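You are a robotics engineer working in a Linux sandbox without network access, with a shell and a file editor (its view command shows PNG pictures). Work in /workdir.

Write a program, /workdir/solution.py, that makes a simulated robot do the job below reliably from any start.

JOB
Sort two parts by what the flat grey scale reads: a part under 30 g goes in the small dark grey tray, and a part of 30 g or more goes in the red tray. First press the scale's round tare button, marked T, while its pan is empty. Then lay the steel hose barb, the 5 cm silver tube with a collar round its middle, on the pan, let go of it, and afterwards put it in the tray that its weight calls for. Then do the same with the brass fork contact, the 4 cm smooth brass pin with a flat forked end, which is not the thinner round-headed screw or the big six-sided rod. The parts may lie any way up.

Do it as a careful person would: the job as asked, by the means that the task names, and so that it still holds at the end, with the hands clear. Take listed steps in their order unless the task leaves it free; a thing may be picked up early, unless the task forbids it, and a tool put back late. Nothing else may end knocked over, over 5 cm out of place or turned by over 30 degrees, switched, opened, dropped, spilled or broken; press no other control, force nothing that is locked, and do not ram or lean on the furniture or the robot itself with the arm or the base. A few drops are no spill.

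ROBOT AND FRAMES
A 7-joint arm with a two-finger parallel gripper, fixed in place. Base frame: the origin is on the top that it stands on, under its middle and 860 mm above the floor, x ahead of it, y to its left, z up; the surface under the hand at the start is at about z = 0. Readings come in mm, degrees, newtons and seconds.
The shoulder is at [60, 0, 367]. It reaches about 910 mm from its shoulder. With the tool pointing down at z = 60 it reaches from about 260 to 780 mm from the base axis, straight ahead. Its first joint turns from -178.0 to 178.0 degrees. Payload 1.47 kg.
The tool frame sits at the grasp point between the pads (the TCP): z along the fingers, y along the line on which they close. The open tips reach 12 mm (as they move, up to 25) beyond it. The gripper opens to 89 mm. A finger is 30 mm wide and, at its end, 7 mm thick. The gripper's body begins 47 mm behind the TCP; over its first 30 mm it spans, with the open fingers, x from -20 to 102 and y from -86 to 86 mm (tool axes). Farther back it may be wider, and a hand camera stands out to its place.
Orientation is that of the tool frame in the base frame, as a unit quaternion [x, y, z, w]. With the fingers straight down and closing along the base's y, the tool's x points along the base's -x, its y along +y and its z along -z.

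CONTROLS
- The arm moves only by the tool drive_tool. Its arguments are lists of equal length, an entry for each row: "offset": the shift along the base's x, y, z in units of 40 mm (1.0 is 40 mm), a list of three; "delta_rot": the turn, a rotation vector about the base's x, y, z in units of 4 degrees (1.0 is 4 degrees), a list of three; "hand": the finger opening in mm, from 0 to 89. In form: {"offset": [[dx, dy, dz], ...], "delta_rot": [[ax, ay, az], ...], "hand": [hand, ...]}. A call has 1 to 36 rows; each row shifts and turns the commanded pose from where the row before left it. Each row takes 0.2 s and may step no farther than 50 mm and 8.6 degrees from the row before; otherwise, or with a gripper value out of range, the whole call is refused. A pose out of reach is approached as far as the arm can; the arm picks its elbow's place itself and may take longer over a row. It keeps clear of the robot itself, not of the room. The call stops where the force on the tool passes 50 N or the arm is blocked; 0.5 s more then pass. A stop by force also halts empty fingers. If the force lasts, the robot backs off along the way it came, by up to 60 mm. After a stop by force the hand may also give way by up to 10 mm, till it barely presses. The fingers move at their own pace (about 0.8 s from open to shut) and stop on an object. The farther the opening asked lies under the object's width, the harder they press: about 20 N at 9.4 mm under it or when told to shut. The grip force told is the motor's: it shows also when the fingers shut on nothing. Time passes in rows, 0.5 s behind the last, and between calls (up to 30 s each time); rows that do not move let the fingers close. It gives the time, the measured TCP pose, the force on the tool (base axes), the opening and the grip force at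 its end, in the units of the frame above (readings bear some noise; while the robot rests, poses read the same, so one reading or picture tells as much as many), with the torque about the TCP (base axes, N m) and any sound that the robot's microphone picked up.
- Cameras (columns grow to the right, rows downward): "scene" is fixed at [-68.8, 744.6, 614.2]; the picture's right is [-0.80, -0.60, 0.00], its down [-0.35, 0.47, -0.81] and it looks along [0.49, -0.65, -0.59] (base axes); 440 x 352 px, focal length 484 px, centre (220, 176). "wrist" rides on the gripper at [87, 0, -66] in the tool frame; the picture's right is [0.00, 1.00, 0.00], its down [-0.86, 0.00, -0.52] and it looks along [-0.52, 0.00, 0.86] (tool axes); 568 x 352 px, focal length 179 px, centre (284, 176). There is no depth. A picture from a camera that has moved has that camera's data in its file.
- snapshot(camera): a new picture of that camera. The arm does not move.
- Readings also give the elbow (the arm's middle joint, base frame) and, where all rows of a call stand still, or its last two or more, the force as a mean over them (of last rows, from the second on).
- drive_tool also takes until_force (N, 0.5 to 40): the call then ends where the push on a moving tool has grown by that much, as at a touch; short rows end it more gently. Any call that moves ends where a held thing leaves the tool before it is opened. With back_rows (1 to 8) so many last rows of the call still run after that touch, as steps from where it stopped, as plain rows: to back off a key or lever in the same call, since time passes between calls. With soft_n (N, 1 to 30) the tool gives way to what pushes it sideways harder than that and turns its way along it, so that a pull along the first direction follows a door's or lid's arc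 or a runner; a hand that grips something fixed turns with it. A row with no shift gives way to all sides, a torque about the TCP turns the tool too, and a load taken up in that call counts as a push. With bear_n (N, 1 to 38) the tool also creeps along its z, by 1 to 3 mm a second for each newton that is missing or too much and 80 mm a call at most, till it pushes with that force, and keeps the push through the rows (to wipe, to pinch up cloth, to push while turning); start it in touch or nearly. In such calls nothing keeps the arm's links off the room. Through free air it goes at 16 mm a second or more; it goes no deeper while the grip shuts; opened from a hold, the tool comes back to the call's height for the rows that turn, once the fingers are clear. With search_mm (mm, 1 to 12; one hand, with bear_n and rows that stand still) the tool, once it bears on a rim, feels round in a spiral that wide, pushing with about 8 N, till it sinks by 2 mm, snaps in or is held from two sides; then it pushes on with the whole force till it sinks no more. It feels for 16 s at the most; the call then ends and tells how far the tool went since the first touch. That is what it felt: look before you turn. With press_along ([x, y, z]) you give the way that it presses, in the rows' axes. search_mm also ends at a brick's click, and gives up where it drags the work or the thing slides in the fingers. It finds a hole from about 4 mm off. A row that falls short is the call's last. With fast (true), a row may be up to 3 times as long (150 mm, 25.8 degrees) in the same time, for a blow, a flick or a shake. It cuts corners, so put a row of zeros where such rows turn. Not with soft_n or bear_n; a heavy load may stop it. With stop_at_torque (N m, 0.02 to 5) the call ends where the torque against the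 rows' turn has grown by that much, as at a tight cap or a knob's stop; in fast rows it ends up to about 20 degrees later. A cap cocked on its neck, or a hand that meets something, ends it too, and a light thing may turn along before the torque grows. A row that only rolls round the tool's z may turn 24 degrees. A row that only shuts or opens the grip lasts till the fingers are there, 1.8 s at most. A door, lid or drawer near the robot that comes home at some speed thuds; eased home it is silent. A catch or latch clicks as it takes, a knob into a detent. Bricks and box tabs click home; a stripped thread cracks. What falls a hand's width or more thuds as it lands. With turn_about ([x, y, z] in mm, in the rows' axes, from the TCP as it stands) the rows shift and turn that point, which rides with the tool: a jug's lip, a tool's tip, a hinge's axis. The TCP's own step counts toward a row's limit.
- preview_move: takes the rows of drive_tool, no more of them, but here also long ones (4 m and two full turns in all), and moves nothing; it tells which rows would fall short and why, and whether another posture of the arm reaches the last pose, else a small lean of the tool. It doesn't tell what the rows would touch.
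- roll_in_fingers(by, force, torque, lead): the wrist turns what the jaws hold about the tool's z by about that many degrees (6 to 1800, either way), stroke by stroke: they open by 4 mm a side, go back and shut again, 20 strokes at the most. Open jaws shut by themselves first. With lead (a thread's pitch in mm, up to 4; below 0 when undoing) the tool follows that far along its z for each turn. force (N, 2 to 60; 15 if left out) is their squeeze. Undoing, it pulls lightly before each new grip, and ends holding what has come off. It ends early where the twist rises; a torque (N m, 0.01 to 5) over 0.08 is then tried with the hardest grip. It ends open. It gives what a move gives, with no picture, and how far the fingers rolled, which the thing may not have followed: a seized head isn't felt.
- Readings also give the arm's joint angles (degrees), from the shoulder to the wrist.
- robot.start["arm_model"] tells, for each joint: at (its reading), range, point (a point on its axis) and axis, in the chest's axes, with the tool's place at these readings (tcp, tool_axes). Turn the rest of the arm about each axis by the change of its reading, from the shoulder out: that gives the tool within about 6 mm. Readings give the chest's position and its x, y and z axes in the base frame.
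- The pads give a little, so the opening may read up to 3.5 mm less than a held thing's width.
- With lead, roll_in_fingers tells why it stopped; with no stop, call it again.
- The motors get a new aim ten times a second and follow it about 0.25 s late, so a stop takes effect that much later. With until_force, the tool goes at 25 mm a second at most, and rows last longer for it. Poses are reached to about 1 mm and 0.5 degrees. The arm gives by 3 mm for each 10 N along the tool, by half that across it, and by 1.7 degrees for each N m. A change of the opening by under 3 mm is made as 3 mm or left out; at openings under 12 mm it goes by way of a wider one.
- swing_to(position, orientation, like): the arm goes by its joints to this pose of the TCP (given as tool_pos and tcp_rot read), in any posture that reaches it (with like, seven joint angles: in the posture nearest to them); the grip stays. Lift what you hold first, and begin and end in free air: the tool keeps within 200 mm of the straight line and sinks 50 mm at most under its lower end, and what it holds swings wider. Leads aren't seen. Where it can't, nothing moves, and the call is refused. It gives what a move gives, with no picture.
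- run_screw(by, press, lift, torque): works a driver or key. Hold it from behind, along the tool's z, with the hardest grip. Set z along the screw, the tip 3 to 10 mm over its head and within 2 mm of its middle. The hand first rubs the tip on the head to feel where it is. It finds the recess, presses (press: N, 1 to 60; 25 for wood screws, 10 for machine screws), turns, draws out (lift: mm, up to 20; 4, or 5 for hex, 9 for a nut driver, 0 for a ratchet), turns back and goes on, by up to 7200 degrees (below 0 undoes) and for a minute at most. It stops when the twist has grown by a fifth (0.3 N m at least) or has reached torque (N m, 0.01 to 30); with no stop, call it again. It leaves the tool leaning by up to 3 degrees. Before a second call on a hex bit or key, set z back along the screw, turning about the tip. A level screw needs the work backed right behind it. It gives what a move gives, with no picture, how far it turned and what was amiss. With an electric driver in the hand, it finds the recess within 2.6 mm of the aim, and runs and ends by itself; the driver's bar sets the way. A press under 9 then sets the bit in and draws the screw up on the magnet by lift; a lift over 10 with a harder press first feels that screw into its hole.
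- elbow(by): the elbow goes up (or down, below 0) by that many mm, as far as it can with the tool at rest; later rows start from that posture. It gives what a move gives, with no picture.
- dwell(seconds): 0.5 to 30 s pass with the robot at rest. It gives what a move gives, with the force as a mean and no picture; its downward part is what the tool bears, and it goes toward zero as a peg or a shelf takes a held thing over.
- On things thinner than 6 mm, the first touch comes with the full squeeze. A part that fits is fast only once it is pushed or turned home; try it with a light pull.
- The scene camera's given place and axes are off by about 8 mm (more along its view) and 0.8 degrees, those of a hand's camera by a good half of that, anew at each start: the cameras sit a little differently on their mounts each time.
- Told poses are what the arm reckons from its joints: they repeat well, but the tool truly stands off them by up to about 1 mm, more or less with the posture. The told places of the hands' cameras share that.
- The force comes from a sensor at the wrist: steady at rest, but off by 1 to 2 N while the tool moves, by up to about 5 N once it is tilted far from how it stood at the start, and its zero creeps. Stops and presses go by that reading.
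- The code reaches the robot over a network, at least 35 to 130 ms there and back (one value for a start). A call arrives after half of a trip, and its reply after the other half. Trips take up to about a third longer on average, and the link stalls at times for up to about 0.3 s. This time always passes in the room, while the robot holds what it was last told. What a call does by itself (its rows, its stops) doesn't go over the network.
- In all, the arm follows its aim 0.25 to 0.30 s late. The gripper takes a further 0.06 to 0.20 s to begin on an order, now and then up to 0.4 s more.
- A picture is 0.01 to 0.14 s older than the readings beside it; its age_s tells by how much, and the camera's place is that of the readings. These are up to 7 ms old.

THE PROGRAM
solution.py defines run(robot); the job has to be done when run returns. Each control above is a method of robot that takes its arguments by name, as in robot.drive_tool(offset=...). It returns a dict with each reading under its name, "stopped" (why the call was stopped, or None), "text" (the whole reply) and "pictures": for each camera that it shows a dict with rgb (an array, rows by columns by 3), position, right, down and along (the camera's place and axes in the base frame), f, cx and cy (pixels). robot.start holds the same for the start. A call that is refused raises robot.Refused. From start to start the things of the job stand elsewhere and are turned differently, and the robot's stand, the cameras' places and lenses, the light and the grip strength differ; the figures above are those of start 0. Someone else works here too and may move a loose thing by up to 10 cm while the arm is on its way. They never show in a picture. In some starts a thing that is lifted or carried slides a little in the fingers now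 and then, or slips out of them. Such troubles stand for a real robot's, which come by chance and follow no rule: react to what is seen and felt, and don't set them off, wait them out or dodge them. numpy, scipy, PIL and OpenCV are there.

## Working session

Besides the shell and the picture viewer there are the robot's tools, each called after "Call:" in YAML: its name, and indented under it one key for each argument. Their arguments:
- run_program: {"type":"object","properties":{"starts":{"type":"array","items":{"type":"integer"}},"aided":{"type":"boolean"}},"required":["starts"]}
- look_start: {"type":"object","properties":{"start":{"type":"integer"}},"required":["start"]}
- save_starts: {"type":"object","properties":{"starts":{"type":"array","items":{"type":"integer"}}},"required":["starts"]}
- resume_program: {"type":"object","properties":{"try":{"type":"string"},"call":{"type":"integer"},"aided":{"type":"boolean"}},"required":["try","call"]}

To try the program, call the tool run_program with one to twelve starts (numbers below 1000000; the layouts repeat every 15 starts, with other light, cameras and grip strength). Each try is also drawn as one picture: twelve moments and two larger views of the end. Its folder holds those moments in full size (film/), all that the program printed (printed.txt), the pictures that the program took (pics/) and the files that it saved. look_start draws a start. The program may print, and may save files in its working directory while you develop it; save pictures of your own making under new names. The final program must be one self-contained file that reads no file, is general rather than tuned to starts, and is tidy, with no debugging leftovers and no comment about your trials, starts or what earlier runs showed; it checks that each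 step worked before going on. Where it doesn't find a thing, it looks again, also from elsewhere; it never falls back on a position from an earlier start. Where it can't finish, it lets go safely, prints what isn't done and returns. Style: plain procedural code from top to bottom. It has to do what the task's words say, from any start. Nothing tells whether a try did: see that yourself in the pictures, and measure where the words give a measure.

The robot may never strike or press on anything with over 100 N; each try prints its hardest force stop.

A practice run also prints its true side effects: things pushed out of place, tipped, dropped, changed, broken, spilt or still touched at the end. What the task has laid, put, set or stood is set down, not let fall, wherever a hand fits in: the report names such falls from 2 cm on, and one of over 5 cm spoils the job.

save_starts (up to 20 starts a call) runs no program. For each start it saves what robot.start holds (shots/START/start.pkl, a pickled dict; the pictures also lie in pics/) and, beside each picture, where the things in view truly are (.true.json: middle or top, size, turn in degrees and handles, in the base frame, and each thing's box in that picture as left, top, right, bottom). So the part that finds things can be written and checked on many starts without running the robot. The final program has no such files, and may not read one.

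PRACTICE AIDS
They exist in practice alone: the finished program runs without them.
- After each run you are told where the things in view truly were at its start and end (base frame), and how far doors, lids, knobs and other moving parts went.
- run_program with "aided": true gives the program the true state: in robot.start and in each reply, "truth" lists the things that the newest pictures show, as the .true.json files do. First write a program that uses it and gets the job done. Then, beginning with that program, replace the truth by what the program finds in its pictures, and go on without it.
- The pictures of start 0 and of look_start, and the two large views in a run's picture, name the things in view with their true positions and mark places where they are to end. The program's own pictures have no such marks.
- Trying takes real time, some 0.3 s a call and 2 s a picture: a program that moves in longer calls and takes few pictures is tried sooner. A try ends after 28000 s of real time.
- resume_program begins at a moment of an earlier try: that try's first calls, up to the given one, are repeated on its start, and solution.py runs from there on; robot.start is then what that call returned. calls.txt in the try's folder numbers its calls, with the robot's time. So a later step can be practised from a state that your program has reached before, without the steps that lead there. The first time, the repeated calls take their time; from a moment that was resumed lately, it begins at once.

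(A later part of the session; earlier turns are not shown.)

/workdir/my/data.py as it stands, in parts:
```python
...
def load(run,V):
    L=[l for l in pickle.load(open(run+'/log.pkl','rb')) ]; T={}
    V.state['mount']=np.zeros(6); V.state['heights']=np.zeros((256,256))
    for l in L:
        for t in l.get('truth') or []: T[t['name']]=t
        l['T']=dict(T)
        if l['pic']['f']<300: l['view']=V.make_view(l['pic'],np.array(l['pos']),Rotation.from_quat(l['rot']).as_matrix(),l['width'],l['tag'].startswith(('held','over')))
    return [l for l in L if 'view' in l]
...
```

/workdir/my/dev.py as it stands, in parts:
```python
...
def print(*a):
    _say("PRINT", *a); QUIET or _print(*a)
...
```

Call:
run_program:
  starts: [173,177,178,179,180,181,182,183,184,185,186,187]

```text
start 173: the program ran to its end; ended at 313 s after 207 calls; force stops 0; side effects: none; picture: runs/041_start173/film.png
truly, at the start (base frame, mm): parts scale tare button middle [346.0, 482.0, 19.0], slid to -0.0 (shut 0.0, open 2.0); steel hose barb middle [357.0, 286.0, 9.0], turned -135.0 degrees; parts scale pan top [458.0, 447.0, 18.0], turned -135.0 degrees; count tray top [454.0, 161.0, 4.0], turned 66.0 degrees; brass fork contact middle [622.0, 396.0, 6.0], turned -135.0 degrees; reject tray top [618.0, 229.0, 4.0], turned 148.0 degrees; vice jaw middle [183.0, 382.0, 70.0], slid to 0.0 (shut 0.0, open 80.0); vice screw bar middle [131.0, 435.0, 46.0], turned to 0.0 degrees (shut 0.0, open 200.0); parts scale middle [445.0, 460.0, 9.0], turned -135.0 degrees; grey counting tray middle [454.0, 161.0, 9.0], turned 66.0 degrees; heat dial of the dryer middle [462.0, 37.0, 155.0], turned to -90.0 degrees (shut -90.0, open 90.0); power switch of the dryer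 middle [567.0, 133.0, 150.0], turned to 9.0 degrees (shut 9.0, open -9.0)
truly, at the end (base frame, mm): parts scale tare button middle [346.0, 482.0, 19.0], slid to -0.0 (shut 0.0, open 2.0); steel hose barb middle [457.0, 164.0, 13.0], turned -146.0 degrees; parts scale pan top [458.0, 447.0, 18.0], turned -135.0 degrees; count tray top [454.0, 161.0, 4.0], turned 66.0 degrees; brass fork contact middle [632.0, 226.0, 10.0], turned -117.0 degrees; reject tray top [618.0, 229.0, 4.0], turned 148.0 degrees; power switch of the dryer middle [567.0, 133.0, 150.0], turned to 9.0 degrees (shut 9.0, open -9.0); heat dial of the dryer middle [462.0, 37.0, 155.0], turned to -90.0 degrees (shut -90.0, open 90.0); vice jaw middle [183.0, 382.0, 70.0], slid to 0.0 (shut 0.0, open 80.0); parts scale middle [445.0, 460.0, 9.0], turned -135.0 degrees; grey counting tray middle [454.0, 161.0, 9.0], turned 66.0 degrees; threaded nickel sleeve middle [582.0, 228.0, 12.0], turned 168.0 degrees; start key of the dryer middle [422.0, -19.0, 152.0], slid to -0.0 (shut 0.0, open 2.0); red tray for rejects middle [618.0, 229.0, 11.0], turned 148.0 degrees; drawer of the parts dryer middle [515.0, 30.0, 59.0], slid to 0.0 (shut 0.0, open 160.0); vice screw bar middle [131.0, 435.0, 46.0], turned to 0.0 degrees (shut 0.0, open 200.0)
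truly, parts that move: parts scale tare button slides from 0 (shut) to 2 (open) mm: -0 at the start, -0 to 1.4 on the way, -0 at the end; vice jaw slides from 0 (shut) to 80 (open) mm: 0 at the start, 0 to 0 on the way, 0 at the end; vice screw bar turns from 0 (shut) to 200 (open) degrees: 0 at the start, 0 to 0 on the way, 0 at the end; heat dial of the dryer turns from -90 (shut) to 90 (open) degrees: -90 at the start, -90 to -90 on the way, -90 at the end; power switch of the dryer turns from 9 (shut) to -9 (open) degrees: 9 at the start, 9 to 9 on the way, 9 at the end; start key of the dryer slides from 0 (shut) to 2 (open) mm: -0 at the start, -0 to -0 on the way, -0 at the end; drawer of the parts dryer slides from 0 (shut) to 160 (open) mm: 0 at the start, 0 to 0 on the way, 0 at the end; ram of the tester slides from 0 (shut) to 76 (open) mm: -0 at the start, -0 to -0 on the way, -0 at the end
Trying again: the hose barb doesn't show where it was.
Trying again: the hose barb doesn't show where it was.
The hose barb weighs 25 g.
The hose barb lies in the grey tray.
Trying again: the fork contact slipped out of the fingers.
The fork contact weighs 36 g.
The fork contact lies in the red tray.

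start 177: the program ran to its end; ended at 241 s after 174 calls; force stops 0; side effects: none; picture: runs/041_start177/film.png
truly, at the start (base frame, mm): parts scale tare button middle [275.0, 411.0, 19.0], slid to -0.0 (shut 0.0, open 2.0); steel hose barb middle [286.0, 215.0, 9.0], turned -135.0 degrees; parts scale pan top [387.0, 376.0, 18.0], turned -135.0 degrees; count tray top [298.0, 35.0, 4.0], turned -150.0 degrees; brass fork contact middle [551.0, 325.0, 6.0], turned -135.0 degrees; reject tray top [497.0, 248.0, 4.0], turned -129.0 degrees; vice jaw middle [113.0, 311.0, 70.0], slid to 0.0 (shut 0.0, open 80.0); vice screw bar middle [60.0, 364.0, 46.0], turned to 0.0 degrees (shut 0.0, open 200.0); parts scale middle [375.0, 389.0, 9.0], turned -135.0 degrees
truly, at the end (base frame, mm): parts scale tare button middle [275.0, 411.0, 19.0], slid to -0.0 (shut 0.0, open 2.0); steel hose barb middle [291.0, 31.0, 13.0], turned -150.0 degrees; parts scale pan top [387.0, 376.0, 18.0], turned -135.0 degrees; count tray top [298.0, 35.0, 4.0], turned -150.0 degrees; brass fork contact middle [506.0, 260.0, 10.0], turned -129.0 degrees; reject tray top [497.0, 248.0, 4.0], turned -130.0 degrees; parts scale middle [375.0, 389.0, 9.0], turned -135.0 degrees; power switch of the dryer middle [497.0, 62.0, 150.0], turned to 9.0 degrees (shut 9.0, open -9.0); red tray for rejects middle [497.0, 248.0, 11.0], turned -130.0 degrees; threaded nickel sleeve middle [494.0, 212.0, 12.0], turned -110.0 degrees; vice jaw middle [113.0, 311.0, 70.0], slid to 0.0 (shut 0.0, open 80.0); heat dial of the dryer middle [392.0, -34.0, 155.0], turned to -90.0 degrees (shut -90.0, open 90.0); pen middle [648.0, 306.0, 5.0], turned -131.0 degrees; grey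 counting tray middle [298.0, 35.0, 9.0], turned -150.0 degrees; vice screw bar middle [60.0, 364.0, 46.0], turned to 0.0 degrees (shut 0.0, open 200.0); ram of the tester middle [774.0, 159.0, 238.0], slid to -0.0 (shut 0.0, open 76.0)
truly, parts that move: parts scale tare button slides from 0 (shut) to 2 (open) mm: -0 at the start, -0 to 1.4 on the way, -0 at the end; vice jaw slides from 0 (shut) to 80 (open) mm: 0 at the start, 0 to 0 on the way, 0 at the end; vice screw bar turns from 0 (shut) to 200 (open) degrees: 0 at the start, 0 to 0 on the way, 0 at the end; power switch of the dryer turns from 9 (shut) to -9 (open) degrees: 9 at the start, 9 to 9 on the way, 9 at the end; heat dial of the dryer turns from -90 (shut) to 90 (open) degrees: -90 at the start, -90 to -90 on the way, -90 at the end; ram of the tester slides from 0 (shut) to 76 (open) mm: -0 at the start, -0 to -0 on the way, -0 at the end; start key of the dryer slides from 0 (shut) to 2 (open) mm: -0 at the start, -0 to -0 on the way, -0 at the end; drawer of the parts dryer slides from 0 (shut) to 160 (open) mm: 0 at the start, 0 to 0 on the way, 0 at the end
The hose barb weighs 25 g.
The hose barb lies in the grey tray.
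The fork contact weighs 36 g.
The fork contact lies in the red tray.

start 178: the program ran to its end; ended at 236 s after 166 calls; force stops 0; side effects: none; picture: runs/041_start178/film.png
truly, at the start (base frame, mm): parts scale tare button middle [310.0, 446.0, 19.0], slid to -0.0 (shut 0.0, open 2.0); steel hose barb middle [322.0, 251.0, 9.0], turned -135.0 degrees; parts scale pan top [423.0, 412.0, 18.0], turned -135.0 degrees; count tray top [391.0, 145.0, 4.0], turned -89.0 degrees; brass fork contact middle [587.0, 361.0, 6.0], turned -135.0 degrees; reject tray top [503.0, 230.0, 4.0], turned 119.0 degrees; heat dial of the dryer middle [427.0, 1.0, 155.0], turned to -90.0 degrees (shut -90.0, open 90.0); start key of the dryer middle [386.0, -54.0, 152.0], slid to -0.0 (shut 0.0, open 2.0); parts dryer middle [540.0, -66.0, 103.0], turned -135.0 degrees; power switch of the dryer middle [532.0, 97.0, 150.0], turned to 9.0 degrees (shut 9.0, open -9.0); drawer of the parts dryer middle [479.0, -6.0, 59.0], slid to 0.0 (shut 0.0, open 160.0); grey counting tray middle [391.0, 145.0, 9.0], turned -89.0 degrees; parts dryer plug middle [840.0, -62.0, 170.0], turned -135.0 degrees; lever of the compression tester middle [819.0, 110.0, 335.0], turned to -0.0 degrees (shut 0.0, open 110.0); red tray for rejects middle [503.0, 230.0, 11.0], turned 119.0 degrees; parts dryer cord middle [794.0, -55.0, 39.0]
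truly, at the end (base frame, mm): parts scale tare button middle [310.0, 446.0, 19.0], slid to -0.0 (shut 0.0, open 2.0); steel hose barb middle [393.0, 147.0, 13.0], turned -39.0 degrees; parts scale pan top [423.0, 412.0, 18.0], turned -135.0 degrees; count tray top [391.0, 145.0, 4.0], turned -89.0 degrees; brass fork contact middle [511.0, 219.0, 10.0], turned -60.0 degrees; reject tray top [503.0, 230.0, 4.0], turned 119.0 degrees; power switch of the dryer middle [532.0, 97.0, 150.0], turned to 9.0 degrees (shut 9.0, open -9.0); threaded nickel sleeve middle [471.0, 246.0, 12.0], turned 139.0 degrees; parts scale middle [410.0, 424.0, 9.0], turned -135.0 degrees; red tray for rejects middle [503.0, 230.0, 11.0], turned 119.0 degrees; vice jaw middle [148.0, 347.0, 70.0], slid to 0.0 (shut 0.0, open 80.0); grey counting tray middle [391.0, 145.0, 9.0], turned -89.0 degrees; heat dial of the dryer middle [427.0, 1.0, 155.0], turned to -90.0 degrees (shut -90.0, open 90.0); start key of the dryer middle [386.0, -54.0, 152.0], slid to -0.0 (shut 0.0, open 2.0); zero key of the tester middle [770.0, 228.0, 217.0], slid to -0.0 (shut 0.0, open 2.0); vice screw bar middle [95.0, 400.0, 46.0], turned to 0.0 degrees (shut 0.0, open 200.0)
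truly, parts that move: parts scale tare button slides from 0 (shut) to 2 (open) mm: -0 at the start, -0 to 1.4 on the way, -0 at the end; heat dial of the dryer turns from -90 (shut) to 90 (open) degrees: -90 at the start, -90 to -90 on the way, -90 at the end; start key of the dryer slides from 0 (shut) to 2 (open) mm: -0 at the start, -0 to -0 on the way, -0 at the end; power switch of the dryer turns from 9 (shut) to -9 (open) degrees: 9 at the start, 9 to 9 on the way, 9 at the end; drawer of the parts dryer slides from 0 (shut) to 160 (open) mm: 0 at the start, 0 to 0 on the way, 0 at the end; lever of the compression tester turns from 0 (shut) to 110 (open) degrees: -0 at the start, -0 to -0 on the way, -0 at the end; zero key of the tester slides from 0 (shut) to 2 (open) mm: -0 at the start, -0 to -0 on the way, -0 at the end; ram of the tester slides from 0 (shut) to 76 (open) mm: -0 at the start, -0 to -0 on the way, -0 at the end
The hose barb weighs 25 g.
Trying again: the grey tray doesn't show where it was.
The hose barb lies in the grey tray.
The fork contact weighs 36 g.
The fork contact lies in the red tray.

start 179: the program ran to its end; ended at 240 s after 179 calls; force stops 0; side effects: none; picture: runs/041_start179/film.png
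truly, at the start (base frame, mm): parts scale tare button middle [310.0, 517.0, 19.0], slid to -0.0 (shut 0.0, open 2.0); steel hose barb middle [322.0, 321.0, 9.0], turned -135.0 degrees; parts scale pan top [423.0, 482.0, 18.0], turned -135.0 degrees; count tray top [434.0, 198.0, 4.0], turned 56.0 degrees; brass fork contact middle [587.0, 431.0, 6.0], turned -135.0 degrees; reject tray top [545.0, 320.0, 4.0], turned 77.0 degrees; heat dial of the dryer middle [427.0, 72.0, 155.0], turned to -90.0 degrees (shut -90.0, open 90.0); start key of the dryer middle [386.0, 17.0, 152.0], slid to -0.0 (shut 0.0, open 2.0); power switch of the dryer middle [532.0, 168.0, 150.0], turned to 9.0 degrees (shut 9.0, open -9.0); drawer of the parts dryer middle [479.0, 65.0, 59.0], slid to 0.0 (shut 0.0, open 160.0); parts dryer middle [540.0, 4.0, 103.0], turned -135.0 degrees; grey counting tray middle [434.0, 198.0, 9.0], turned 56.0 degrees; red tray for rejects middle [545.0, 320.0, 11.0], turned 77.0 degrees; threaded nickel sleeve middle [532.0, 354.0, 12.0], turned 97.0 degrees; vice jaw middle [148.0, 418.0, 70.0], slid to 0.0 (shut 0.0, open 80.0); zero key of the tester middle [770.0, 299.0, 217.0], slid to -0.0 (shut 0.0, open 2.0)
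truly, at the end (base frame, mm): parts scale tare button middle [310.0, 517.0, 19.0], slid to -0.0 (shut 0.0, open 2.0); steel hose barb middle [435.0, 199.0, 13.0], turned -65.0 degrees; parts scale pan top [423.0, 482.0, 18.0], turned -135.0 degrees; count tray top [435.0, 198.0, 4.0], turned 56.0 degrees; brass fork contact middle [542.0, 310.0, 10.0], turned -175.0 degrees; reject tray top [545.0, 320.0, 4.0], turned 77.0 degrees; power switch of the dryer middle [532.0, 168.0, 150.0], turned to 9.0 degrees (shut 9.0, open -9.0); heat dial of the dryer middle [427.0, 72.0, 155.0], turned to -90.0 degrees (shut -90.0, open 90.0); vice jaw middle [148.0, 418.0, 70.0], slid to 0.0 (shut 0.0, open 80.0); parts scale middle [410.0, 495.0, 9.0], turned -135.0 degrees; threaded nickel sleeve middle [532.0, 354.0, 12.0], turned 97.0 degrees; grey counting tray middle [435.0, 198.0, 9.0], turned 56.0 degrees; red tray for rejects middle [545.0, 320.0, 11.0], turned 77.0 degrees; start key of the dryer middle [386.0, 17.0, 152.0], slid to -0.0 (shut 0.0, open 2.0); drawer of the parts dryer middle [479.0, 65.0, 59.0], slid to 0.0 (shut 0.0, open 160.0); vice screw bar middle [95.0, 470.0, 46.0], turned to 0.0 degrees (shut 0.0, open 200.0)
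truly, parts that move: parts scale tare button slides from 0 (shut) to 2 (open) mm: -0 at the start, -0 to 1.4 on the way, -0 at the end; heat dial of the dryer turns from -90 (shut) to 90 (open) degrees: -90 at the start, -90 to -90 on the way, -90 at the end; start key of the dryer slides from 0 (shut) to 2 (open) mm: -0 at the start, -0 to -0 on the way, -0 at the end; power switch of the dryer turns from 9 (shut) to -9 (open) degrees: 9 at the start, 9 to 9 on the way, 9 at the end; drawer of the parts dryer slides from 0 (shut) to 160 (open) mm: 0 at the start, 0 to 0 on the way, 0 at the end; vice jaw slides from 0 (shut) to 80 (open) mm: 0 at the start, 0 to 0 on the way, 0 at the end; zero key of the tester slides from 0 (shut) to 2 (open) mm: -0 at the start, -0 to -0 on the way, -0 at the end; ram of the tester slides from 0 (shut) to 76 (open) mm: -0 at the start, -0 to -0 on the way, -0 at the end
The hose barb weighs 25 g.
The hose barb lies in the grey tray.
Trying again: the fingers did not close on the fork contact.
The fork contact weighs 36 g.
The fork contact lies in the red tray.

start 180: the program ran to its end; ended at 263 s after 174 calls; force stops 0; side effects: none; picture: runs/041_start180/film.png
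truly, at the start (base frame, mm): parts scale tare button middle [310.0, 446.0, 19.0], slid to -0.0 (shut 0.0, open 2.0); steel hose barb middle [322.0, 251.0, 9.0], turned -135.0 degrees; parts scale pan top [423.0, 412.0, 18.0], turned -135.0 degrees; count tray top [384.0, 67.0, 4.0], turned -98.0 degrees; brass fork contact middle [587.0, 361.0, 6.0], turned -135.0 degrees; reject tray top [561.0, 249.0, 4.0], turned 123.0 degrees; vice jaw middle [148.0, 347.0, 70.0], slid to 0.0 (shut 0.0, open 80.0); vice screw bar middle [95.0, 400.0, 46.0], turned to 0.0 degrees (shut 0.0, open 200.0); parts scale middle [410.0, 424.0, 9.0], turned -135.0 degrees
truly, at the end (base frame, mm): parts scale tare button middle [310.0, 446.0, 19.0], slid to -0.0 (shut 0.0, open 2.0); steel hose barb middle [385.0, 71.0, 13.0], turned 27.0 degrees; parts scale pan top [423.0, 412.0, 18.0], turned -135.0 degrees; count tray top [384.0, 67.0, 4.0], turned -98.0 degrees; brass fork contact middle [567.0, 239.0, 10.0], turned -128.0 degrees; reject tray top [561.0, 249.0, 4.0], turned 123.0 degrees; power switch of the dryer middle [532.0, 97.0, 150.0], turned to 9.0 degrees (shut 9.0, open -9.0); parts scale middle [410.0, 424.0, 9.0], turned -135.0 degrees; threaded nickel sleeve middle [528.0, 263.0, 12.0], turned 143.0 degrees; vice jaw middle [148.0, 347.0, 70.0], slid to 0.0 (shut 0.0, open 80.0); heat dial of the dryer middle [427.0, 1.0, 155.0], turned to -90.0 degrees (shut -90.0, open 90.0); red tray for rejects middle [561.0, 249.0, 11.0], turned 123.0 degrees; grey counting tray middle [384.0, 67.0, 9.0], turned -98.0 degrees; start key of the dryer middle [386.0, -54.0, 152.0], slid to -0.0 (shut 0.0, open 2.0); vice screw bar middle [95.0, 400.0, 46.0], turned to 0.0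 degrees (shut 0.0, open 200.0); drawer of the parts dryer middle [479.0, -6.0, 59.0], slid to 0.0 (shut 0.0, open 160.0)
truly, parts that move: parts scale tare button slides from 0 (shut) to 2 (open) mm: -0 at the start, -0 to 1.4 on the way, -0 at the end; vice jaw slides from 0 (shut) to 80 (open) mm: 0 at the start, 0 to 0 on the way, 0 at the end; vice screw bar turns from 0 (shut) to 200 (open) degrees: 0 at the start, 0 to 0 on the way, 0 at the end; power switch of the dryer turns from 9 (shut) to -9 (open) degrees: 9 at the start, 9 to 9 on the way, 9 at the end; heat dial of the dryer turns from -90 (shut) to 90 (open) degrees: -90 at the start, -90 to -90 on the way, -90 at the end; start key of the dryer slides from 0 (shut) to 2 (open) mm: -0 at the start, -0 to -0 on the way, -0 at the end; drawer of the parts dryer slides from 0 (shut) to 160 (open) mm: 0 at the start, 0 to 0 on the way, 0 at the end; ram of the tester slides from 0 (shut) to 76 (open) mm: -0 at the start, -0 to -0 on the way, -0 at the end
The hose barb weighs 25 g.
The hose barb lies in the grey tray.
The fork contact weighs 36 g.
The fork contact lies in the red tray.

start 181: the program ran to its end; ended at 314 s after 188 calls; force stops 0; side effects: none; picture: runs/041_start181/film.png
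truly, at the start (base frame, mm): parts scale tare button middle [310.0, 446.0, 19.0], slid to -0.0 (shut 0.0, open 2.0); steel hose barb middle [322.0, 251.0, 9.0], turned -135.0 degrees; parts scale pan top [423.0, 412.0, 18.0], turned -135.0 degrees; count tray top [358.0, 132.0, 4.0], turned -37.0 degrees; brass fork contact middle [587.0, 361.0, 6.0], turned -135.0 degrees; reject tray top [638.0, 141.0, 4.0], turned -38.0 degrees; heat dial of the dryer middle [427.0, 1.0, 155.0], turned to -90.0 degrees (shut -90.0, open 90.0); power switch of the dryer middle [532.0, 97.0, 150.0], turned to 9.0 degrees (shut 9.0, open -9.0); start key of the dryer middle [386.0, -54.0, 152.0], slid to -0.0 (shut 0.0, open 2.0); grey counting tray middle [358.0, 132.0, 9.0], turned -37.0 degrees; drawer of the parts dryer middle [479.0, -6.0, 59.0], slid to 0.0 (shut 0.0, open 160.0); parts dryer middle [540.0, -66.0, 103.0], turned -135.0 degrees; red tray for rejects middle [638.0, 141.0, 11.0], turned -38.0 degrees; vice jaw middle [148.0, 347.0, 70.0], slid to 0.0 (shut 0.0, open 80.0); parts scale middle [410.0, 424.0, 9.0], turned -135.0 degrees; threaded nickel sleeve middle [674.0, 138.0, 12.0], turned -18.0 degrees
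truly, at the end (base frame, mm): parts scale tare button middle [310.0, 446.0, 19.0], slid to -0.0 (shut 0.0, open 2.0); steel hose barb middle [355.0, 135.0, 13.0], turned -39.0 degrees; parts scale pan top [423.0, 412.0, 18.0], turned -135.0 degrees; count tray top [359.0, 132.0, 4.0], turned -37.0 degrees; brass fork contact middle [634.0, 140.0, 10.0], turned -113.0 degrees; reject tray top [638.0, 140.0, 4.0], turned -38.0 degrees; power switch of the dryer middle [532.0, 97.0, 150.0], turned to 9.0 degrees (shut 9.0, open -9.0); heat dial of the dryer middle [427.0, 1.0, 155.0], turned to -90.0 degrees (shut -90.0, open 90.0); parts scale middle [410.0, 424.0, 9.0], turned -135.0 degrees; grey counting tray middle [359.0, 132.0, 9.0], turned -37.0 degrees; vice jaw middle [148.0, 347.0, 70.0], slid to 0.0 (shut 0.0, open 80.0); start key of the dryer middle [386.0, -54.0, 152.0], slid to -0.0 (shut 0.0, open 2.0); zero key of the tester middle [770.0, 228.0, 217.0], slid to -0.0 (shut 0.0, open 2.0); drawer of the parts dryer middle [479.0, -6.0, 59.0], slid to 0.0 (shut 0.0, open 160.0); red tray for rejects middle [638.0, 140.0, 11.0], turned -38.0 degrees; pen middle [684.0, 342.0, 5.0], turned -131.0 degrees
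truly, parts that move: parts scale tare button slides from 0 (shut) to 2 (open) mm: -0 at the start, -0 to 1.4 on the way, -0 at the end; heat dial of the dryer turns from -90 (shut) to 90 (open) degrees: -90 at the start, -90 to -90 on the way, -90 at the end; power switch of the dryer turns from 9 (shut) to -9 (open) degrees: 9 at the start, 9 to 9 on the way, 9 at the end; start key of the dryer slides from 0 (shut) to 2 (open) mm: -0 at the start, -0 to -0 on the way, -0 at the end; drawer of the parts dryer slides from 0 (shut) to 160 (open) mm: 0 at the start, 0 to 0 on the way, 0 at the end; vice jaw slides from 0 (shut) to 80 (open) mm: 0 at the start, 0 to 0 on the way, 0 at the end; bottom third small parts cabinet drawer slides from 0 (shut) to 125 (open) mm: 0 at the start, 0 to 0 on the way, 0 at the end; zero key of the tester slides from 0 (shut) to 2 (open) mm: -0 at the start, -0 to -0 on the way, -0 at the end
The hose barb weighs 25 g.
The hose barb lies in the grey tray.
Trying again: the fork contact slipped out of the fingers.
The fork contact weighs 36 g.
The fork contact lies in the red tray.

start 182: the program ran to its end; ended at 239 s after 165 calls; force stops 0; side effects: none; picture: runs/041_start182/film.png
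truly, at the start (base frame, mm): parts scale tare button middle [310.0, 446.0, 19.0], slid to -0.0 (shut 0.0, open 2.0); steel hose barb middle [322.0, 251.0, 9.0], turned -135.0 degrees; parts scale pan top [423.0, 412.0, 18.0], turned -135.0 degrees; count tray top [309.0, 91.0, 4.0], turned 133.0 degrees; brass fork contact middle [587.0, 361.0, 6.0], turned -135.0 degrees; reject tray top [501.0, 252.0, 4.0], turned -54.0 degrees; vice jaw middle [148.0, 347.0, 70.0], slid to 0.0 (shut 0.0, open 80.0); vice screw bar middle [95.0, 400.0, 46.0], turned to 0.0 degrees (shut 0.0, open 200.0); parts scale middle [410.0, 424.0, 9.0], turned -135.0 degrees; grey counting tray middle [309.0, 91.0, 9.0], turned 133.0 degrees; red tray for rejects middle [501.0, 252.0, 11.0], turned -54.0 degrees
truly, at the end (base frame, mm): parts scale tare button middle [310.0, 446.0, 19.0], slid to -0.0 (shut 0.0, open 2.0); steel hose barb middle [310.0, 89.0, 13.0], turned -48.0 degrees; parts scale pan top [423.0, 412.0, 18.0], turned -135.0 degrees; count tray top [309.0, 91.0, 4.0], turned 133.0 degrees; brass fork contact middle [493.0, 257.0, 10.0], turned -131.0 degrees; reject tray top [501.0, 252.0, 4.0], turned -54.0 degrees; parts scale middle [410.0, 424.0, 9.0], turned -135.0 degrees; power switch of the dryer middle [532.0, 97.0, 150.0], turned to 9.0 degrees (shut 9.0, open -9.0); red tray for rejects middle [501.0, 252.0, 11.0], turned -54.0 degrees; vice jaw middle [148.0, 347.0, 70.0], slid to 0.0 (shut 0.0, open 80.0); threaded nickel sleeve middle [535.0, 240.0, 12.0], turned -34.0 degrees; heat dial of the dryer middle [427.0, 1.0, 155.0], turned to -90.0 degrees (shut -90.0, open 90.0); grey counting tray middle [309.0, 91.0, 9.0], turned 133.0 degrees; vice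 screw bar middle [95.0, 400.0, 46.0], turned to 0.0 degrees (shut 0.0, open 200.0); start key of the dryer middle [386.0, -54.0, 152.0], slid to -0.0 (shut 0.0, open 2.0); drawer of the parts dryer middle [479.0, -6.0, 59.0], slid to 0.0 (shut 0.0, open 160.0)
truly, parts that move: parts scale tare button slides from 0 (shut) to 2 (open) mm: -0 at the start, -0 to 1.4 on the way, -0 at the end; vice jaw slides from 0 (shut) to 80 (open) mm: 0 at the start, 0 to 0 on the way, 0 at the end; vice screw bar turns from 0 (shut) to 200 (open) degrees: 0 at the start, 0 to 0 on the way, 0 at the end; heat dial of the dryer turns from -90 (shut) to 90 (open) degrees: -90 at the start, -90 to -90 on the way, -90 at the end; power switch of the dryer turns from 9 (shut) to -9 (open) degrees: 9 at the start, 9 to 9 on the way, 9 at the end; start key of the dryer slides from 0 (shut) to 2 (open) mm: -0 at the start, -0 to -0 on the way, -0 at the end; drawer of the parts dryer slides from 0 (shut) to 160 (open) mm: 0 at the start, 0 to 0 on the way, 0 at the end; zero key of the tester slides from 0 (shut) to 2 (open) mm: -0 at the start, -0 to -0 on the way, -0 at the end
The hose barb weighs 25 g.
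The hose barb lies in the grey tray.
The fork contact weighs 36 g.
The fork contact lies in the red tray.

start 183: the program ran to its end; ended at 246 s after 166 calls; force stops 0; side effects: none; picture: runs/041_start183/film.png
truly, at the start (base frame, mm): parts scale tare button middle [346.0, 482.0, 19.0], slid to -0.0 (shut 0.0, open 2.0); steel hose barb middle [357.0, 286.0, 9.0], turned -135.0 degrees; parts scale pan top [458.0, 447.0, 18.0], turned -135.0 degrees; count tray top [618.0, 205.0, 4.0], turned 135.0 degrees; brass fork contact middle [622.0, 396.0, 6.0], turned -135.0 degrees; reject tray top [429.0, 197.0, 4.0], turned -24.0 degrees; start key of the dryer middle [422.0, -19.0, 152.0], slid to -0.0 (shut 0.0, open 2.0); heat dial of the dryer middle [462.0, 37.0, 155.0], turned to -90.0 degrees (shut -90.0, open 90.0); parts dryer middle [576.0, -31.0, 103.0], turned -135.0 degrees; power switch of the dryer middle [567.0, 133.0, 150.0], turned to 9.0 degrees (shut 9.0, open -9.0); drawer of the parts dryer middle [515.0, 30.0, 59.0], slid to 0.0 (shut 0.0, open 160.0); threaded nickel sleeve middle [465.0, 203.0, 12.0], turned -4.0 degrees; red tray for rejects middle [429.0, 197.0, 11.0], turned -24.0 degrees; grey counting tray middle [618.0, 205.0, 9.0], turned 135.0 degrees; parts dryer plug middle [875.0, -27.0, 170.0], turned -135.0 degrees; lever of the compression tester middle [855.0, 145.0, 335.0], turned to -0.0 degrees (shut 0.0, open 110.0)
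truly, at the end (base frame, mm): parts scale tare button middle [346.0, 482.0, 19.0], slid to -0.0 (shut 0.0, open 2.0); steel hose barb middle [611.0, 209.0, 13.0], turned -106.0 degrees; parts scale pan top [458.0, 447.0, 18.0], turned -135.0 degrees; count tray top [618.0, 205.0, 4.0], turned 135.0 degrees; brass fork contact middle [421.0, 200.0, 10.0], turned -146.0 degrees; reject tray top [429.0, 197.0, 4.0], turned -24.0 degrees; power switch of the dryer middle [567.0, 133.0, 150.0], turned to 9.0 degrees (shut 9.0, open -9.0); vice jaw middle [183.0, 382.0, 70.0], slid to 0.0 (shut 0.0, open 80.0); red tray for rejects middle [429.0, 197.0, 11.0], turned -24.0 degrees; threaded nickel sleeve middle [465.0, 203.0, 12.0], turned -4.0 degrees; parts scale middle [445.0, 460.0, 9.0], turned -135.0 degrees; heat dial of the dryer middle [462.0, 37.0, 155.0], turned to -90.0 degrees (shut -90.0, open 90.0); vice screw bar middle [131.0, 435.0, 46.0], turned to 0.0 degrees (shut 0.0, open 200.0); start key of the dryer middle [422.0, -19.0, 152.0], slid to -0.0 (shut 0.0, open 2.0); grey counting tray middle [618.0, 205.0, 9.0], turned 135.0 degrees; drawer of the parts dryer middle [515.0, 30.0, 59.0], slid to 0.0 (shut 0.0, open 160.0)
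truly, parts that move: parts scale tare button slides from 0 (shut) to 2 (open) mm: -0 at the start, -0 to 1.5 on the way, -0 at the end; start key of the dryer slides from 0 (shut) to 2 (open) mm: -0 at the start, -0 to -0 on the way, -0 at the end; heat dial of the dryer turns from -90 (shut) to 90 (open) degrees: -90 at the start, -90 to -90 on the way, -90 at the end; power switch of the dryer turns from 9 (shut) to -9 (open) degrees: 9 at the start, 9 to 9 on the way, 9 at the end; drawer of the parts dryer slides from 0 (shut) to 160 (open) mm: 0 at the start, 0 to 0 on the way, 0 at the end; lever of the compression tester turns from 0 (shut) to 110 (open) degrees: -0 at the start, -0 to -0 on the way, -0 at the end; vice jaw slides from 0 (shut) to 80 (open) mm: 0 at the start, 0 to 0 on the way, 0 at the end; vice screw bar turns from 0 (shut) to 200 (open) degrees: 0 at the start, 0 to 0 on the way, 0 at the end
The hose barb weighs 25 g.
The hose barb lies in the grey tray.
The fork contact weighs 36 g.
The fork contact lies in the red tray.

start 184: the program ran to its end; ended at 244 s after 166 calls; force stops 0; side effects: none; picture: runs/041_start184/film.png
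truly, at the start (base frame, mm): parts scale tare button middle [310.0, 446.0, 19.0], slid to -0.0 (shut 0.0, open 2.0); steel hose barb middle [322.0, 251.0, 9.0], turned -135.0 degrees; parts scale pan top [423.0, 412.0, 18.0], turned -135.0 degrees; count tray top [383.0, 84.0, 4.0], turned -172.0 degrees; brass fork contact middle [587.0, 361.0, 6.0], turned -135.0 degrees; reject tray top [622.0, 191.0, 4.0], turned -116.0 degrees; power switch of the dryer middle [532.0, 97.0, 150.0], turned to 9.0 degrees (shut 9.0, open -9.0); heat dial of the dryer middle [427.0, 1.0, 155.0], turned to -90.0 degrees (shut -90.0, open 90.0); parts scale middle [410.0, 424.0, 9.0], turned -135.0 degrees; grey counting tray middle [383.0, 84.0, 9.0], turned -172.0 degrees; red tray for rejects middle [622.0, 191.0, 11.0], turned -116.0 degrees; drawer of the parts dryer middle [479.0, -6.0, 59.0], slid to 0.0 (shut 0.0, open 160.0); start key of the dryer middle [386.0, -54.0, 152.0], slid to -0.0 (shut 0.0, open 2.0); zero key of the tester middle [770.0, 228.0, 217.0], slid to -0.0 (shut 0.0, open 2.0); vice jaw middle [148.0, 347.0, 70.0], slid to 0.0 (shut 0.0, open 80.0); pen middle [684.0, 342.0, 5.0], turned -131.0 degrees
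truly, at the end (base frame, mm): parts scale tare button middle [310.0, 446.0, 19.0], slid to -0.0 (shut 0.0, open 2.0); steel hose barb middle [383.0, 82.0, 13.0], turned 24.0 degrees; parts scale pan top [423.0, 412.0, 18.0], turned -135.0 degrees; count tray top [383.0, 84.0, 4.0], turned -172.0 degrees; brass fork contact middle [630.0, 198.0, 10.0], turned 119.0 degrees; reject tray top [622.0, 191.0, 4.0], turned -116.0 degrees; power switch of the dryer middle [532.0, 97.0, 150.0], turned to 9.0 degrees (shut 9.0, open -9.0); parts scale middle [410.0, 424.0, 9.0], turned -135.0 degrees; heat dial of the dryer middle [427.0, 1.0, 155.0], turned to -90.0 degrees (shut -90.0, open 90.0); vice jaw middle [148.0, 347.0, 70.0], slid to 0.0 (shut 0.0, open 80.0); grey counting tray middle [383.0, 84.0, 9.0], turned -172.0 degrees; start key of the dryer middle [386.0, -54.0, 152.0], slid to -0.0 (shut 0.0, open 2.0); red tray for rejects middle [622.0, 191.0, 11.0], turned -116.0 degrees; zero key of the tester middle [770.0, 228.0, 217.0], slid to -0.0 (shut 0.0, open 2.0); threaded nickel sleeve middle [627.0, 155.0, 12.0], turned -96.0 degrees; drawer of the parts dryer middle [479.0, -6.0, 59.0], slid to 0.0 (shut 0.0, open 160.0)
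truly, parts that move: parts scale tare button slides from 0 (shut) to 2 (open) mm: -0 at the start, -0 to 1.4 on the way, -0 at the end; power switch of the dryer turns from 9 (shut) to -9 (open) degrees: 9 at the start, 9 to 9 on the way, 9 at the end; heat dial of the dryer turns from -90 (shut) to 90 (open) degrees: -90 at the start, -90 to -90 on the way, -90 at the end; drawer of the parts dryer slides from 0 (shut) to 160 (open) mm: 0 at the start, 0 to 0 on the way, 0 at the end; start key of the dryer slides from 0 (shut) to 2 (open) mm: -0 at the start, -0 to -0 on the way, -0 at the end; zero key of the tester slides from 0 (shut) to 2 (open) mm: -0 at the start, -0 to -0 on the way, -0 at the end; vice jaw slides from 0 (shut) to 80 (open) mm: 0 at the start, 0 to 0 on the way, 0 at the end; ram of the tester slides from 0 (shut) to 76 (open) mm: -0 at the start, -0 to -0 on the way, -0 at the end
The hose barb weighs 25 g.
The hose barb lies in the grey tray.
The fork contact weighs 36 g.
The fork contact lies in the red tray.

start 185: the program ran to its end; ended at 239 s after 170 calls; force stops 0; side effects: none; picture: runs/041_start185/film.png
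truly, at the start (base frame, mm): parts scale tare button middle [310.0, 446.0, 19.0], slid to -0.0 (shut 0.0, open 2.0); steel hose barb middle [322.0, 251.0, 9.0], turned -135.0 degrees; parts scale pan top [423.0, 412.0, 18.0], turned -135.0 degrees; count tray top [436.0, 128.0, 4.0], turned -159.0 degrees; brass fork contact middle [587.0, 361.0, 6.0], turned -135.0 degrees; reject tray top [597.0, 204.0, 4.0], turned -103.0 degrees; heat dial of the dryer middle [427.0, 1.0, 155.0], turned to -90.0 degrees (shut -90.0, open 90.0); power switch of the dryer middle [532.0, 97.0, 150.0], turned to 9.0 degrees (shut 9.0, open -9.0); start key of the dryer middle [386.0, -54.0, 152.0], slid to -0.0 (shut 0.0, open 2.0); parts dryer middle [540.0, -66.0, 103.0], turned -135.0 degrees; drawer of the parts dryer middle [479.0, -6.0, 59.0], slid to 0.0 (shut 0.0, open 160.0); grey counting tray middle [436.0, 128.0, 9.0], turned -159.0 degrees; red tray for rejects middle [597.0, 204.0, 11.0], turned -103.0 degrees; zero key of the tester middle [770.0, 228.0, 217.0], slid to -0.0 (shut 0.0, open 2.0); lever of the compression tester middle [819.0, 110.0, 335.0], turned to -0.0 degrees (shut 0.0, open 110.0); ram of the tester middle [810.0, 195.0, 238.0], slid to -0.0 (shut 0.0, open 76.0)
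truly, at the end (base frame, mm): parts scale tare button middle [310.0, 446.0, 19.0], slid to -0.0 (shut 0.0, open 2.0); steel hose barb middle [440.0, 132.0, 13.0], turned -67.0 degrees; parts scale pan top [423.0, 412.0, 18.0], turned -135.0 degrees; count tray top [436.0, 128.0, 4.0], turned -159.0 degrees; brass fork contact middle [605.0, 218.0, 10.0], turned -98.0 degrees; reject tray top [597.0, 204.0, 4.0], turned -103.0 degrees; power switch of the dryer middle [532.0, 97.0, 150.0], turned to 9.0 degrees (shut 9.0, open -9.0); parts scale middle [410.0, 424.0, 9.0], turned -135.0 degrees; heat dial of the dryer middle [427.0, 1.0, 155.0], turned to -90.0 degrees (shut -90.0, open 90.0); grey counting tray middle [436.0, 128.0, 9.0], turned -159.0 degrees; vice jaw middle [148.0, 347.0, 70.0], slid to 0.0 (shut 0.0, open 80.0); red tray for rejects middle [597.0, 204.0, 11.0], turned -103.0 degrees; threaded nickel sleeve middle [610.0, 171.0, 12.0], turned -83.0 degrees; start key of the dryer middle [386.0, -54.0, 152.0], slid to -0.0 (shut 0.0, open 2.0); drawer of the parts dryer middle [479.0, -6.0, 59.0], slid to 0.0 (shut 0.0, open 160.0); vice screw bar middle [95.0, 400.0, 46.0], turned to 0.0 degrees (shut 0.0, open 200.0)
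truly, parts that move: parts scale tare button slides from 0 (shut) to 2 (open) mm: -0 at the start, -0 to 1.4 on the way, -0 at the end; heat dial of the dryer turns from -90 (shut) to 90 (open) degrees: -90 at the start, -90 to -90 on the way, -90 at the end; power switch of the dryer turns from 9 (shut) to -9 (open) degrees: 9 at the start, 9 to 9 on the way, 9 at the end; start key of the dryer slides from 0 (shut) to 2 (open) mm: -0 at the start, -0 to -0 on the way, -0 at the end; drawer of the parts dryer slides from 0 (shut) to 160 (open) mm: 0 at the start, 0 to 0 on the way, 0 at the end; zero key of the tester slides from 0 (shut) to 2 (open) mm: -0 at the start, -0 to -0 on the way, -0 at the end; lever of the compression tester turns from 0 (shut) to 110 (open) degrees: -0 at the start, -0 to -0 on the way, -0 at the end; ram of the tester slides from 0 (shut) to 76 (open) mm: -0 at the start, -0 to -0 on the way, -0 at the end
The hose barb weighs 25 g.
The hose barb lies in the grey tray.
The fork contact weighs 36 g.
Trying again: the red tray doesn't show where it was.
The fork contact lies in the red tray.

start 186: the program ran to its end; ended at 272 s after 173 calls; force stops 0; side effects: none; picture: runs/041_start186/film.png
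truly, at the start (base frame, mm): parts scale tare button middle [275.0, 411.0, 19.0], slid to -0.0 (shut 0.0, open 2.0); steel hose barb middle [286.0, 215.0, 9.0], turned -135.0 degrees; parts scale pan top [387.0, 376.0, 18.0], turned -135.0 degrees; count tray top [325.0, 105.0, 4.0], turned -22.0 degrees; brass fork contact middle [551.0, 325.0, 6.0], turned -135.0 degrees; reject tray top [673.0, 65.0, 4.0], turned -63.0 degrees; parts dryer middle [505.0, -102.0, 103.0], turned -135.0 degrees; heat dial of the dryer middle [392.0, -34.0, 155.0], turned to -90.0 degrees (shut -90.0, open 90.0); power switch of the dryer middle [497.0, 62.0, 150.0], turned to 9.0 degrees (shut 9.0, open -9.0); start key of the dryer middle [351.0, -89.0, 152.0], slid to -0.0 (shut 0.0, open 2.0); drawer of the parts dryer middle [444.0, -41.0, 59.0], slid to 0.0 (shut 0.0, open 160.0); parts dryer plug middle [805.0, -97.0, 170.0], turned -135.0 degrees; red tray for rejects middle [673.0, 65.0, 11.0], turned -63.0 degrees; lever of the compression tester middle [784.0, 74.0, 335.0], turned to -0.0 degrees (shut 0.0, open 110.0); parts dryer cord middle [758.0, -91.0, 39.0]; grey counting tray middle [325.0, 105.0, 9.0], turned -22.0 degrees
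truly, at the end (base frame, mm): parts scale tare button middle [275.0, 411.0, 19.0], slid to -0.0 (shut 0.0, open 2.0); steel hose barb middle [319.0, 109.0, 13.0], turned -22.0 degrees; parts scale pan top [387.0, 376.0, 18.0], turned -135.0 degrees; count tray top [325.0, 105.0, 4.0], turned -22.0 degrees; brass fork contact middle [673.0, 62.0, 10.0], turned 147.0 degrees; reject tray top [673.0, 65.0, 4.0], turned -63.0 degrees; power switch of the dryer middle [497.0, 62.0, 150.0], turned to 9.0 degrees (shut 9.0, open -9.0); zero key of the tester middle [735.0, 193.0, 217.0], slid to -0.0 (shut 0.0, open 2.0); heat dial of the dryer middle [392.0, -34.0, 155.0], turned to -90.0 degrees (shut -90.0, open 90.0); parts scale middle [375.0, 389.0, 9.0], turned -135.0 degrees; grey counting tray middle [325.0, 105.0, 9.0], turned -22.0 degrees; ram of the tester middle [774.0, 159.0, 238.0], slid to -0.0 (shut 0.0, open 76.0); pen middle [648.0, 306.0, 5.0], turned -131.0 degrees; drawer of the parts dryer middle [444.0, -41.0, 59.0], slid to 0.0 (shut 0.0, open 160.0); start key of the dryer middle [351.0, -89.0, 152.0], slid to -0.0 (shut 0.0, open 2.0); batch card middle [694.0, 253.0, 0.0], turned -131.0 degrees
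truly, parts that move: parts scale tare button slides from 0 (shut) to 2 (open) mm: -0 at the start, -0 to 1.4 on the way, -0 at the end; heat dial of the dryer turns from -90 (shut) to 90 (open) degrees: -90 at the start, -90 to -90 on the way, -90 at the end; power switch of the dryer turns from 9 (shut) to -9 (open) degrees: 9 at the start, 9 to 9 on the way, 9 at the end; start key of the dryer slides from 0 (shut) to 2 (open) mm: -0 at the start, -0 to -0 on the way, -0 at the end; drawer of the parts dryer slides from 0 (shut) to 160 (open) mm: 0 at the start, 0 to 0 on the way, 0 at the end; lever of the compression tester turns from 0 (shut) to 110 (open) degrees: -0 at the start, -0 to -0 on the way, -0 at the end; zero key of the tester slides from 0 (shut) to 2 (open) mm: -0 at the start, -0 to -0 on the way, -0 at the end; ram of the tester slides from 0 (shut) to 76 (open) mm: -0 at the start, -0 to -0 on the way, -0 at the end
The hose barb weighs 25 g.
The hose barb lies in the grey tray.
The fork contact weighs 36 g.
Trying again: the red tray doesn't show where it was.
The fork contact lies in the red tray.

start 187: the program ran to its end; ended at 233 s after 168 calls; force stops 0; side effects: none; picture: runs/041_start187/film.png
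truly, at the start (base frame, mm): parts scale tare button middle [275.0, 411.0, 19.0], slid to -0.0 (shut 0.0, open 2.0); steel hose barb middle [286.0, 215.0, 9.0], turned -135.0 degrees; parts scale pan top [387.0, 376.0, 18.0], turned -135.0 degrees; count tray top [334.0, 138.0, 4.0], turned 92.0 degrees; brass fork contact middle [551.0, 325.0, 6.0], turned -135.0 degrees; reject tray top [495.0, 191.0, 4.0], turned -176.0 degrees; power switch of the dryer middle [497.0, 62.0, 150.0], turned to 9.0 degrees (shut 9.0, open -9.0); red tray for rejects middle [495.0, 191.0, 11.0], turned -176.0 degrees; parts scale middle [375.0, 389.0, 9.0], turned -135.0 degrees; threaded nickel sleeve middle [466.0, 169.0, 12.0], turned -156.0 degrees; zero key of the tester middle [735.0, 193.0, 217.0], slid to -0.0 (shut 0.0, open 2.0); grey counting tray middle [334.0, 138.0, 9.0], turned 92.0 degrees; pen middle [648.0, 306.0, 5.0], turned -131.0 degrees; ram of the tester middle [774.0, 159.0, 238.0], slid to -0.0 (shut 0.0, open 76.0); heat dial of the dryer middle [392.0, -34.0, 155.0], turned to -90.0 degrees (shut -90.0, open 90.0); batch card middle [694.0, 253.0, 0.0], turned -131.0 degrees
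truly, at the end (base frame, mm): parts scale tare button middle [275.0, 411.0, 19.0], slid to -0.0 (shut 0.0, open 2.0); steel hose barb middle [336.0, 133.0, 13.0], turned -21.0 degrees; parts scale pan top [387.0, 376.0, 18.0], turned -135.0 degrees; count tray top [335.0, 138.0, 4.0], turned 92.0 degrees; brass fork contact middle [507.0, 193.0, 10.0], turned -176.0 degrees; reject tray top [495.0, 191.0, 4.0], turned -176.0 degrees; parts scale middle [375.0, 389.0, 9.0], turned -135.0 degrees; power switch of the dryer middle [497.0, 62.0, 150.0], turned to 9.0 degrees (shut 9.0, open -9.0); threaded nickel sleeve middle [466.0, 169.0, 12.0], turned -156.0 degrees; red tray for rejects middle [495.0, 191.0, 11.0], turned -176.0 degrees; grey counting tray middle [335.0, 138.0, 9.0], turned 92.0 degrees; vice jaw middle [113.0, 311.0, 70.0], slid to 0.0 (shut 0.0, open 80.0); heat dial of the dryer middle [392.0, -34.0, 155.0], turned to -90.0 degrees (shut -90.0, open 90.0); pen middle [648.0, 306.0, 5.0], turned -131.0 degrees; start key of the dryer middle [351.0, -89.0, 152.0], slid to -0.0 (shut 0.0, open 2.0); vice screw bar middle [60.0, 364.0, 46.0], turned to 0.0 degrees (shut 0.0, open 200.0)
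truly, parts that move: parts scale tare button slides from 0 (shut) to 2 (open) mm: -0 at the start, -0 to 1.4 on the way, -0 at the end; power switch of the dryer turns from 9 (shut) to -9 (open) degrees: 9 at the start, 9 to 9 on the way, 9 at the end; zero key of the tester slides from 0 (shut) to 2 (open) mm: -0 at the start, -0 to -0 on the way, -0 at the end; ram of the tester slides from 0 (shut) to 76 (open) mm: -0 at the start, -0 to -0 on the way, -0 at the end; heat dial of the dryer turns from -90 (shut) to 90 (open) degrees: -90 at the start, -90 to -90 on the way, -90 at the end; lever of the compression tester turns from 0 (shut) to 110 (open) degrees: -0 at the start, -0 to -0 on the way, -0 at the end; vice jaw slides from 0 (shut) to 80 (open) mm: 0 at the start, 0 to 0 on the way, 0 at the end; vice screw bar turns from 0 (shut) to 200 (open) degrees: 0 at the start, 0 to 0 on the way, 0 at the end
The hose barb weighs 25 g.
The hose barb lies in the grey tray.
The fork contact weighs 36 g.
The fork contact lies in the red tray.
```

View /workdir/runs/041_start181/film.png

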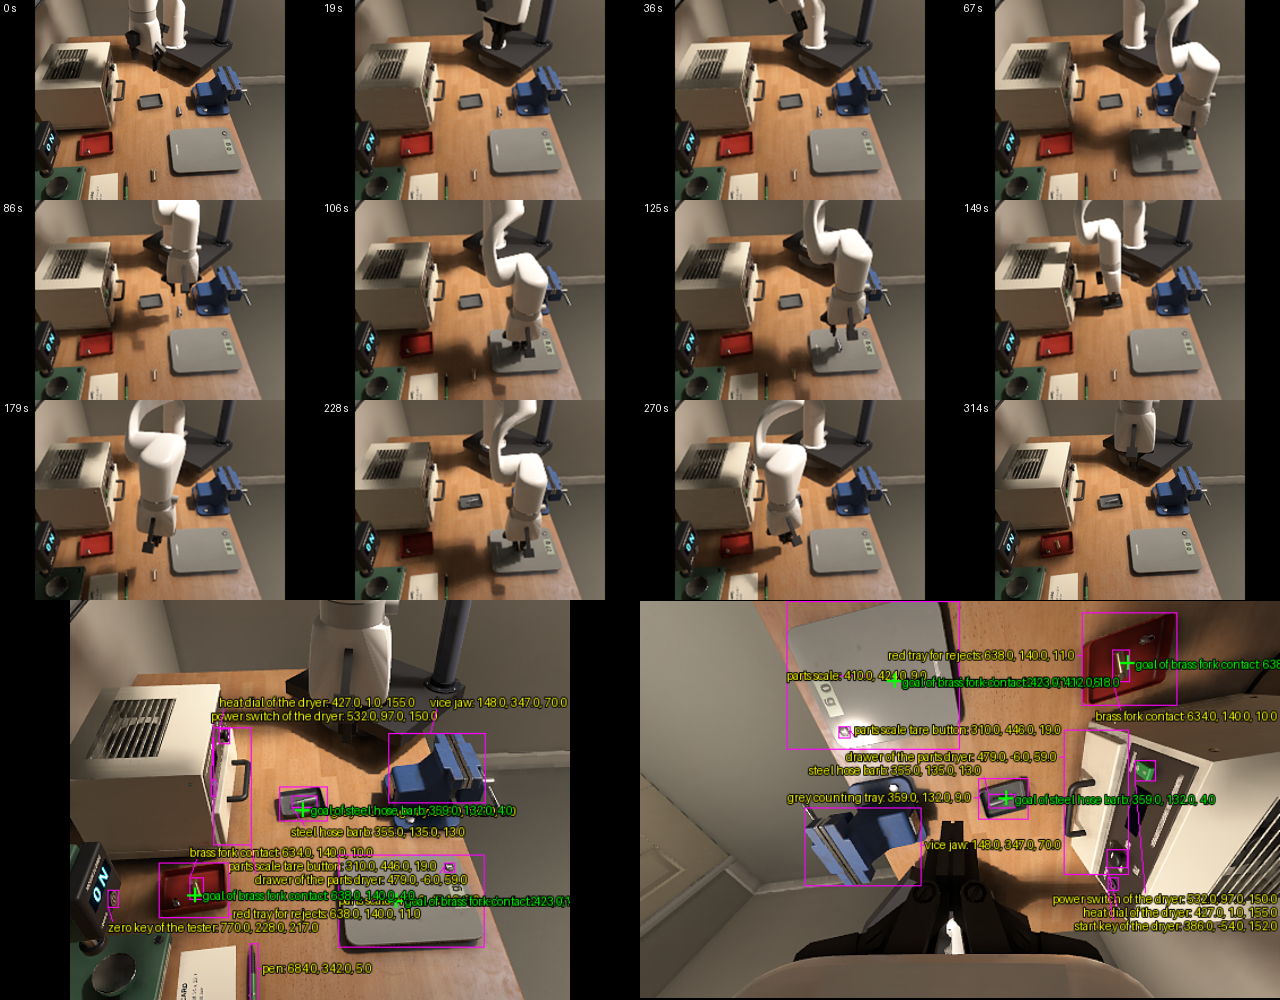

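```bash
cd /workdir && cmp solution.py my/final_d.py && cmp solution.py runs/041_start187/solution.py && echo "final file = the one tried"; grep -nE "open\(|pickle|truth|import " solution.py; python3 - <<'E'
import json,glob,numpy as np
for r in sorted(glob.glob('/workdir/runs/041_*')):
    leans=[]
    for f in sorted(glob.glob(r+'/pics/*_wrist.json')):
        d=json.load(open(f))
        if d['position'][2]<330: leans.append(abs(np.degrees(np.arccos(-d['along'][2]))-31.2))
    print(r[-3:], 'largest lean in low pictures %.0f'%max(leans), end='; ')
E
```

```text
final file = the one tried
2:import cv2
3:import numpy as np
4:from scipy import ndimage, optimize
5:from scipy.spatial import cKDTree
6:from scipy.spatial.transform import Rotation
173 largest lean in low pictures 0; 177 largest lean in low pictures 0; 178 largest lean in low pictures 0; 179 largest lean in low pictures 1; 180 largest lean in low pictures 0; 181 largest lean in low pictures 0; 182 largest lean in low pictures 1; 183 largest lean in low pictures 0; 184 largest lean in low pictures 0; 185 largest lean in low pictures 0; 186 largest lean in low pictures 1; 187 largest lean in low pictures 0; 
```

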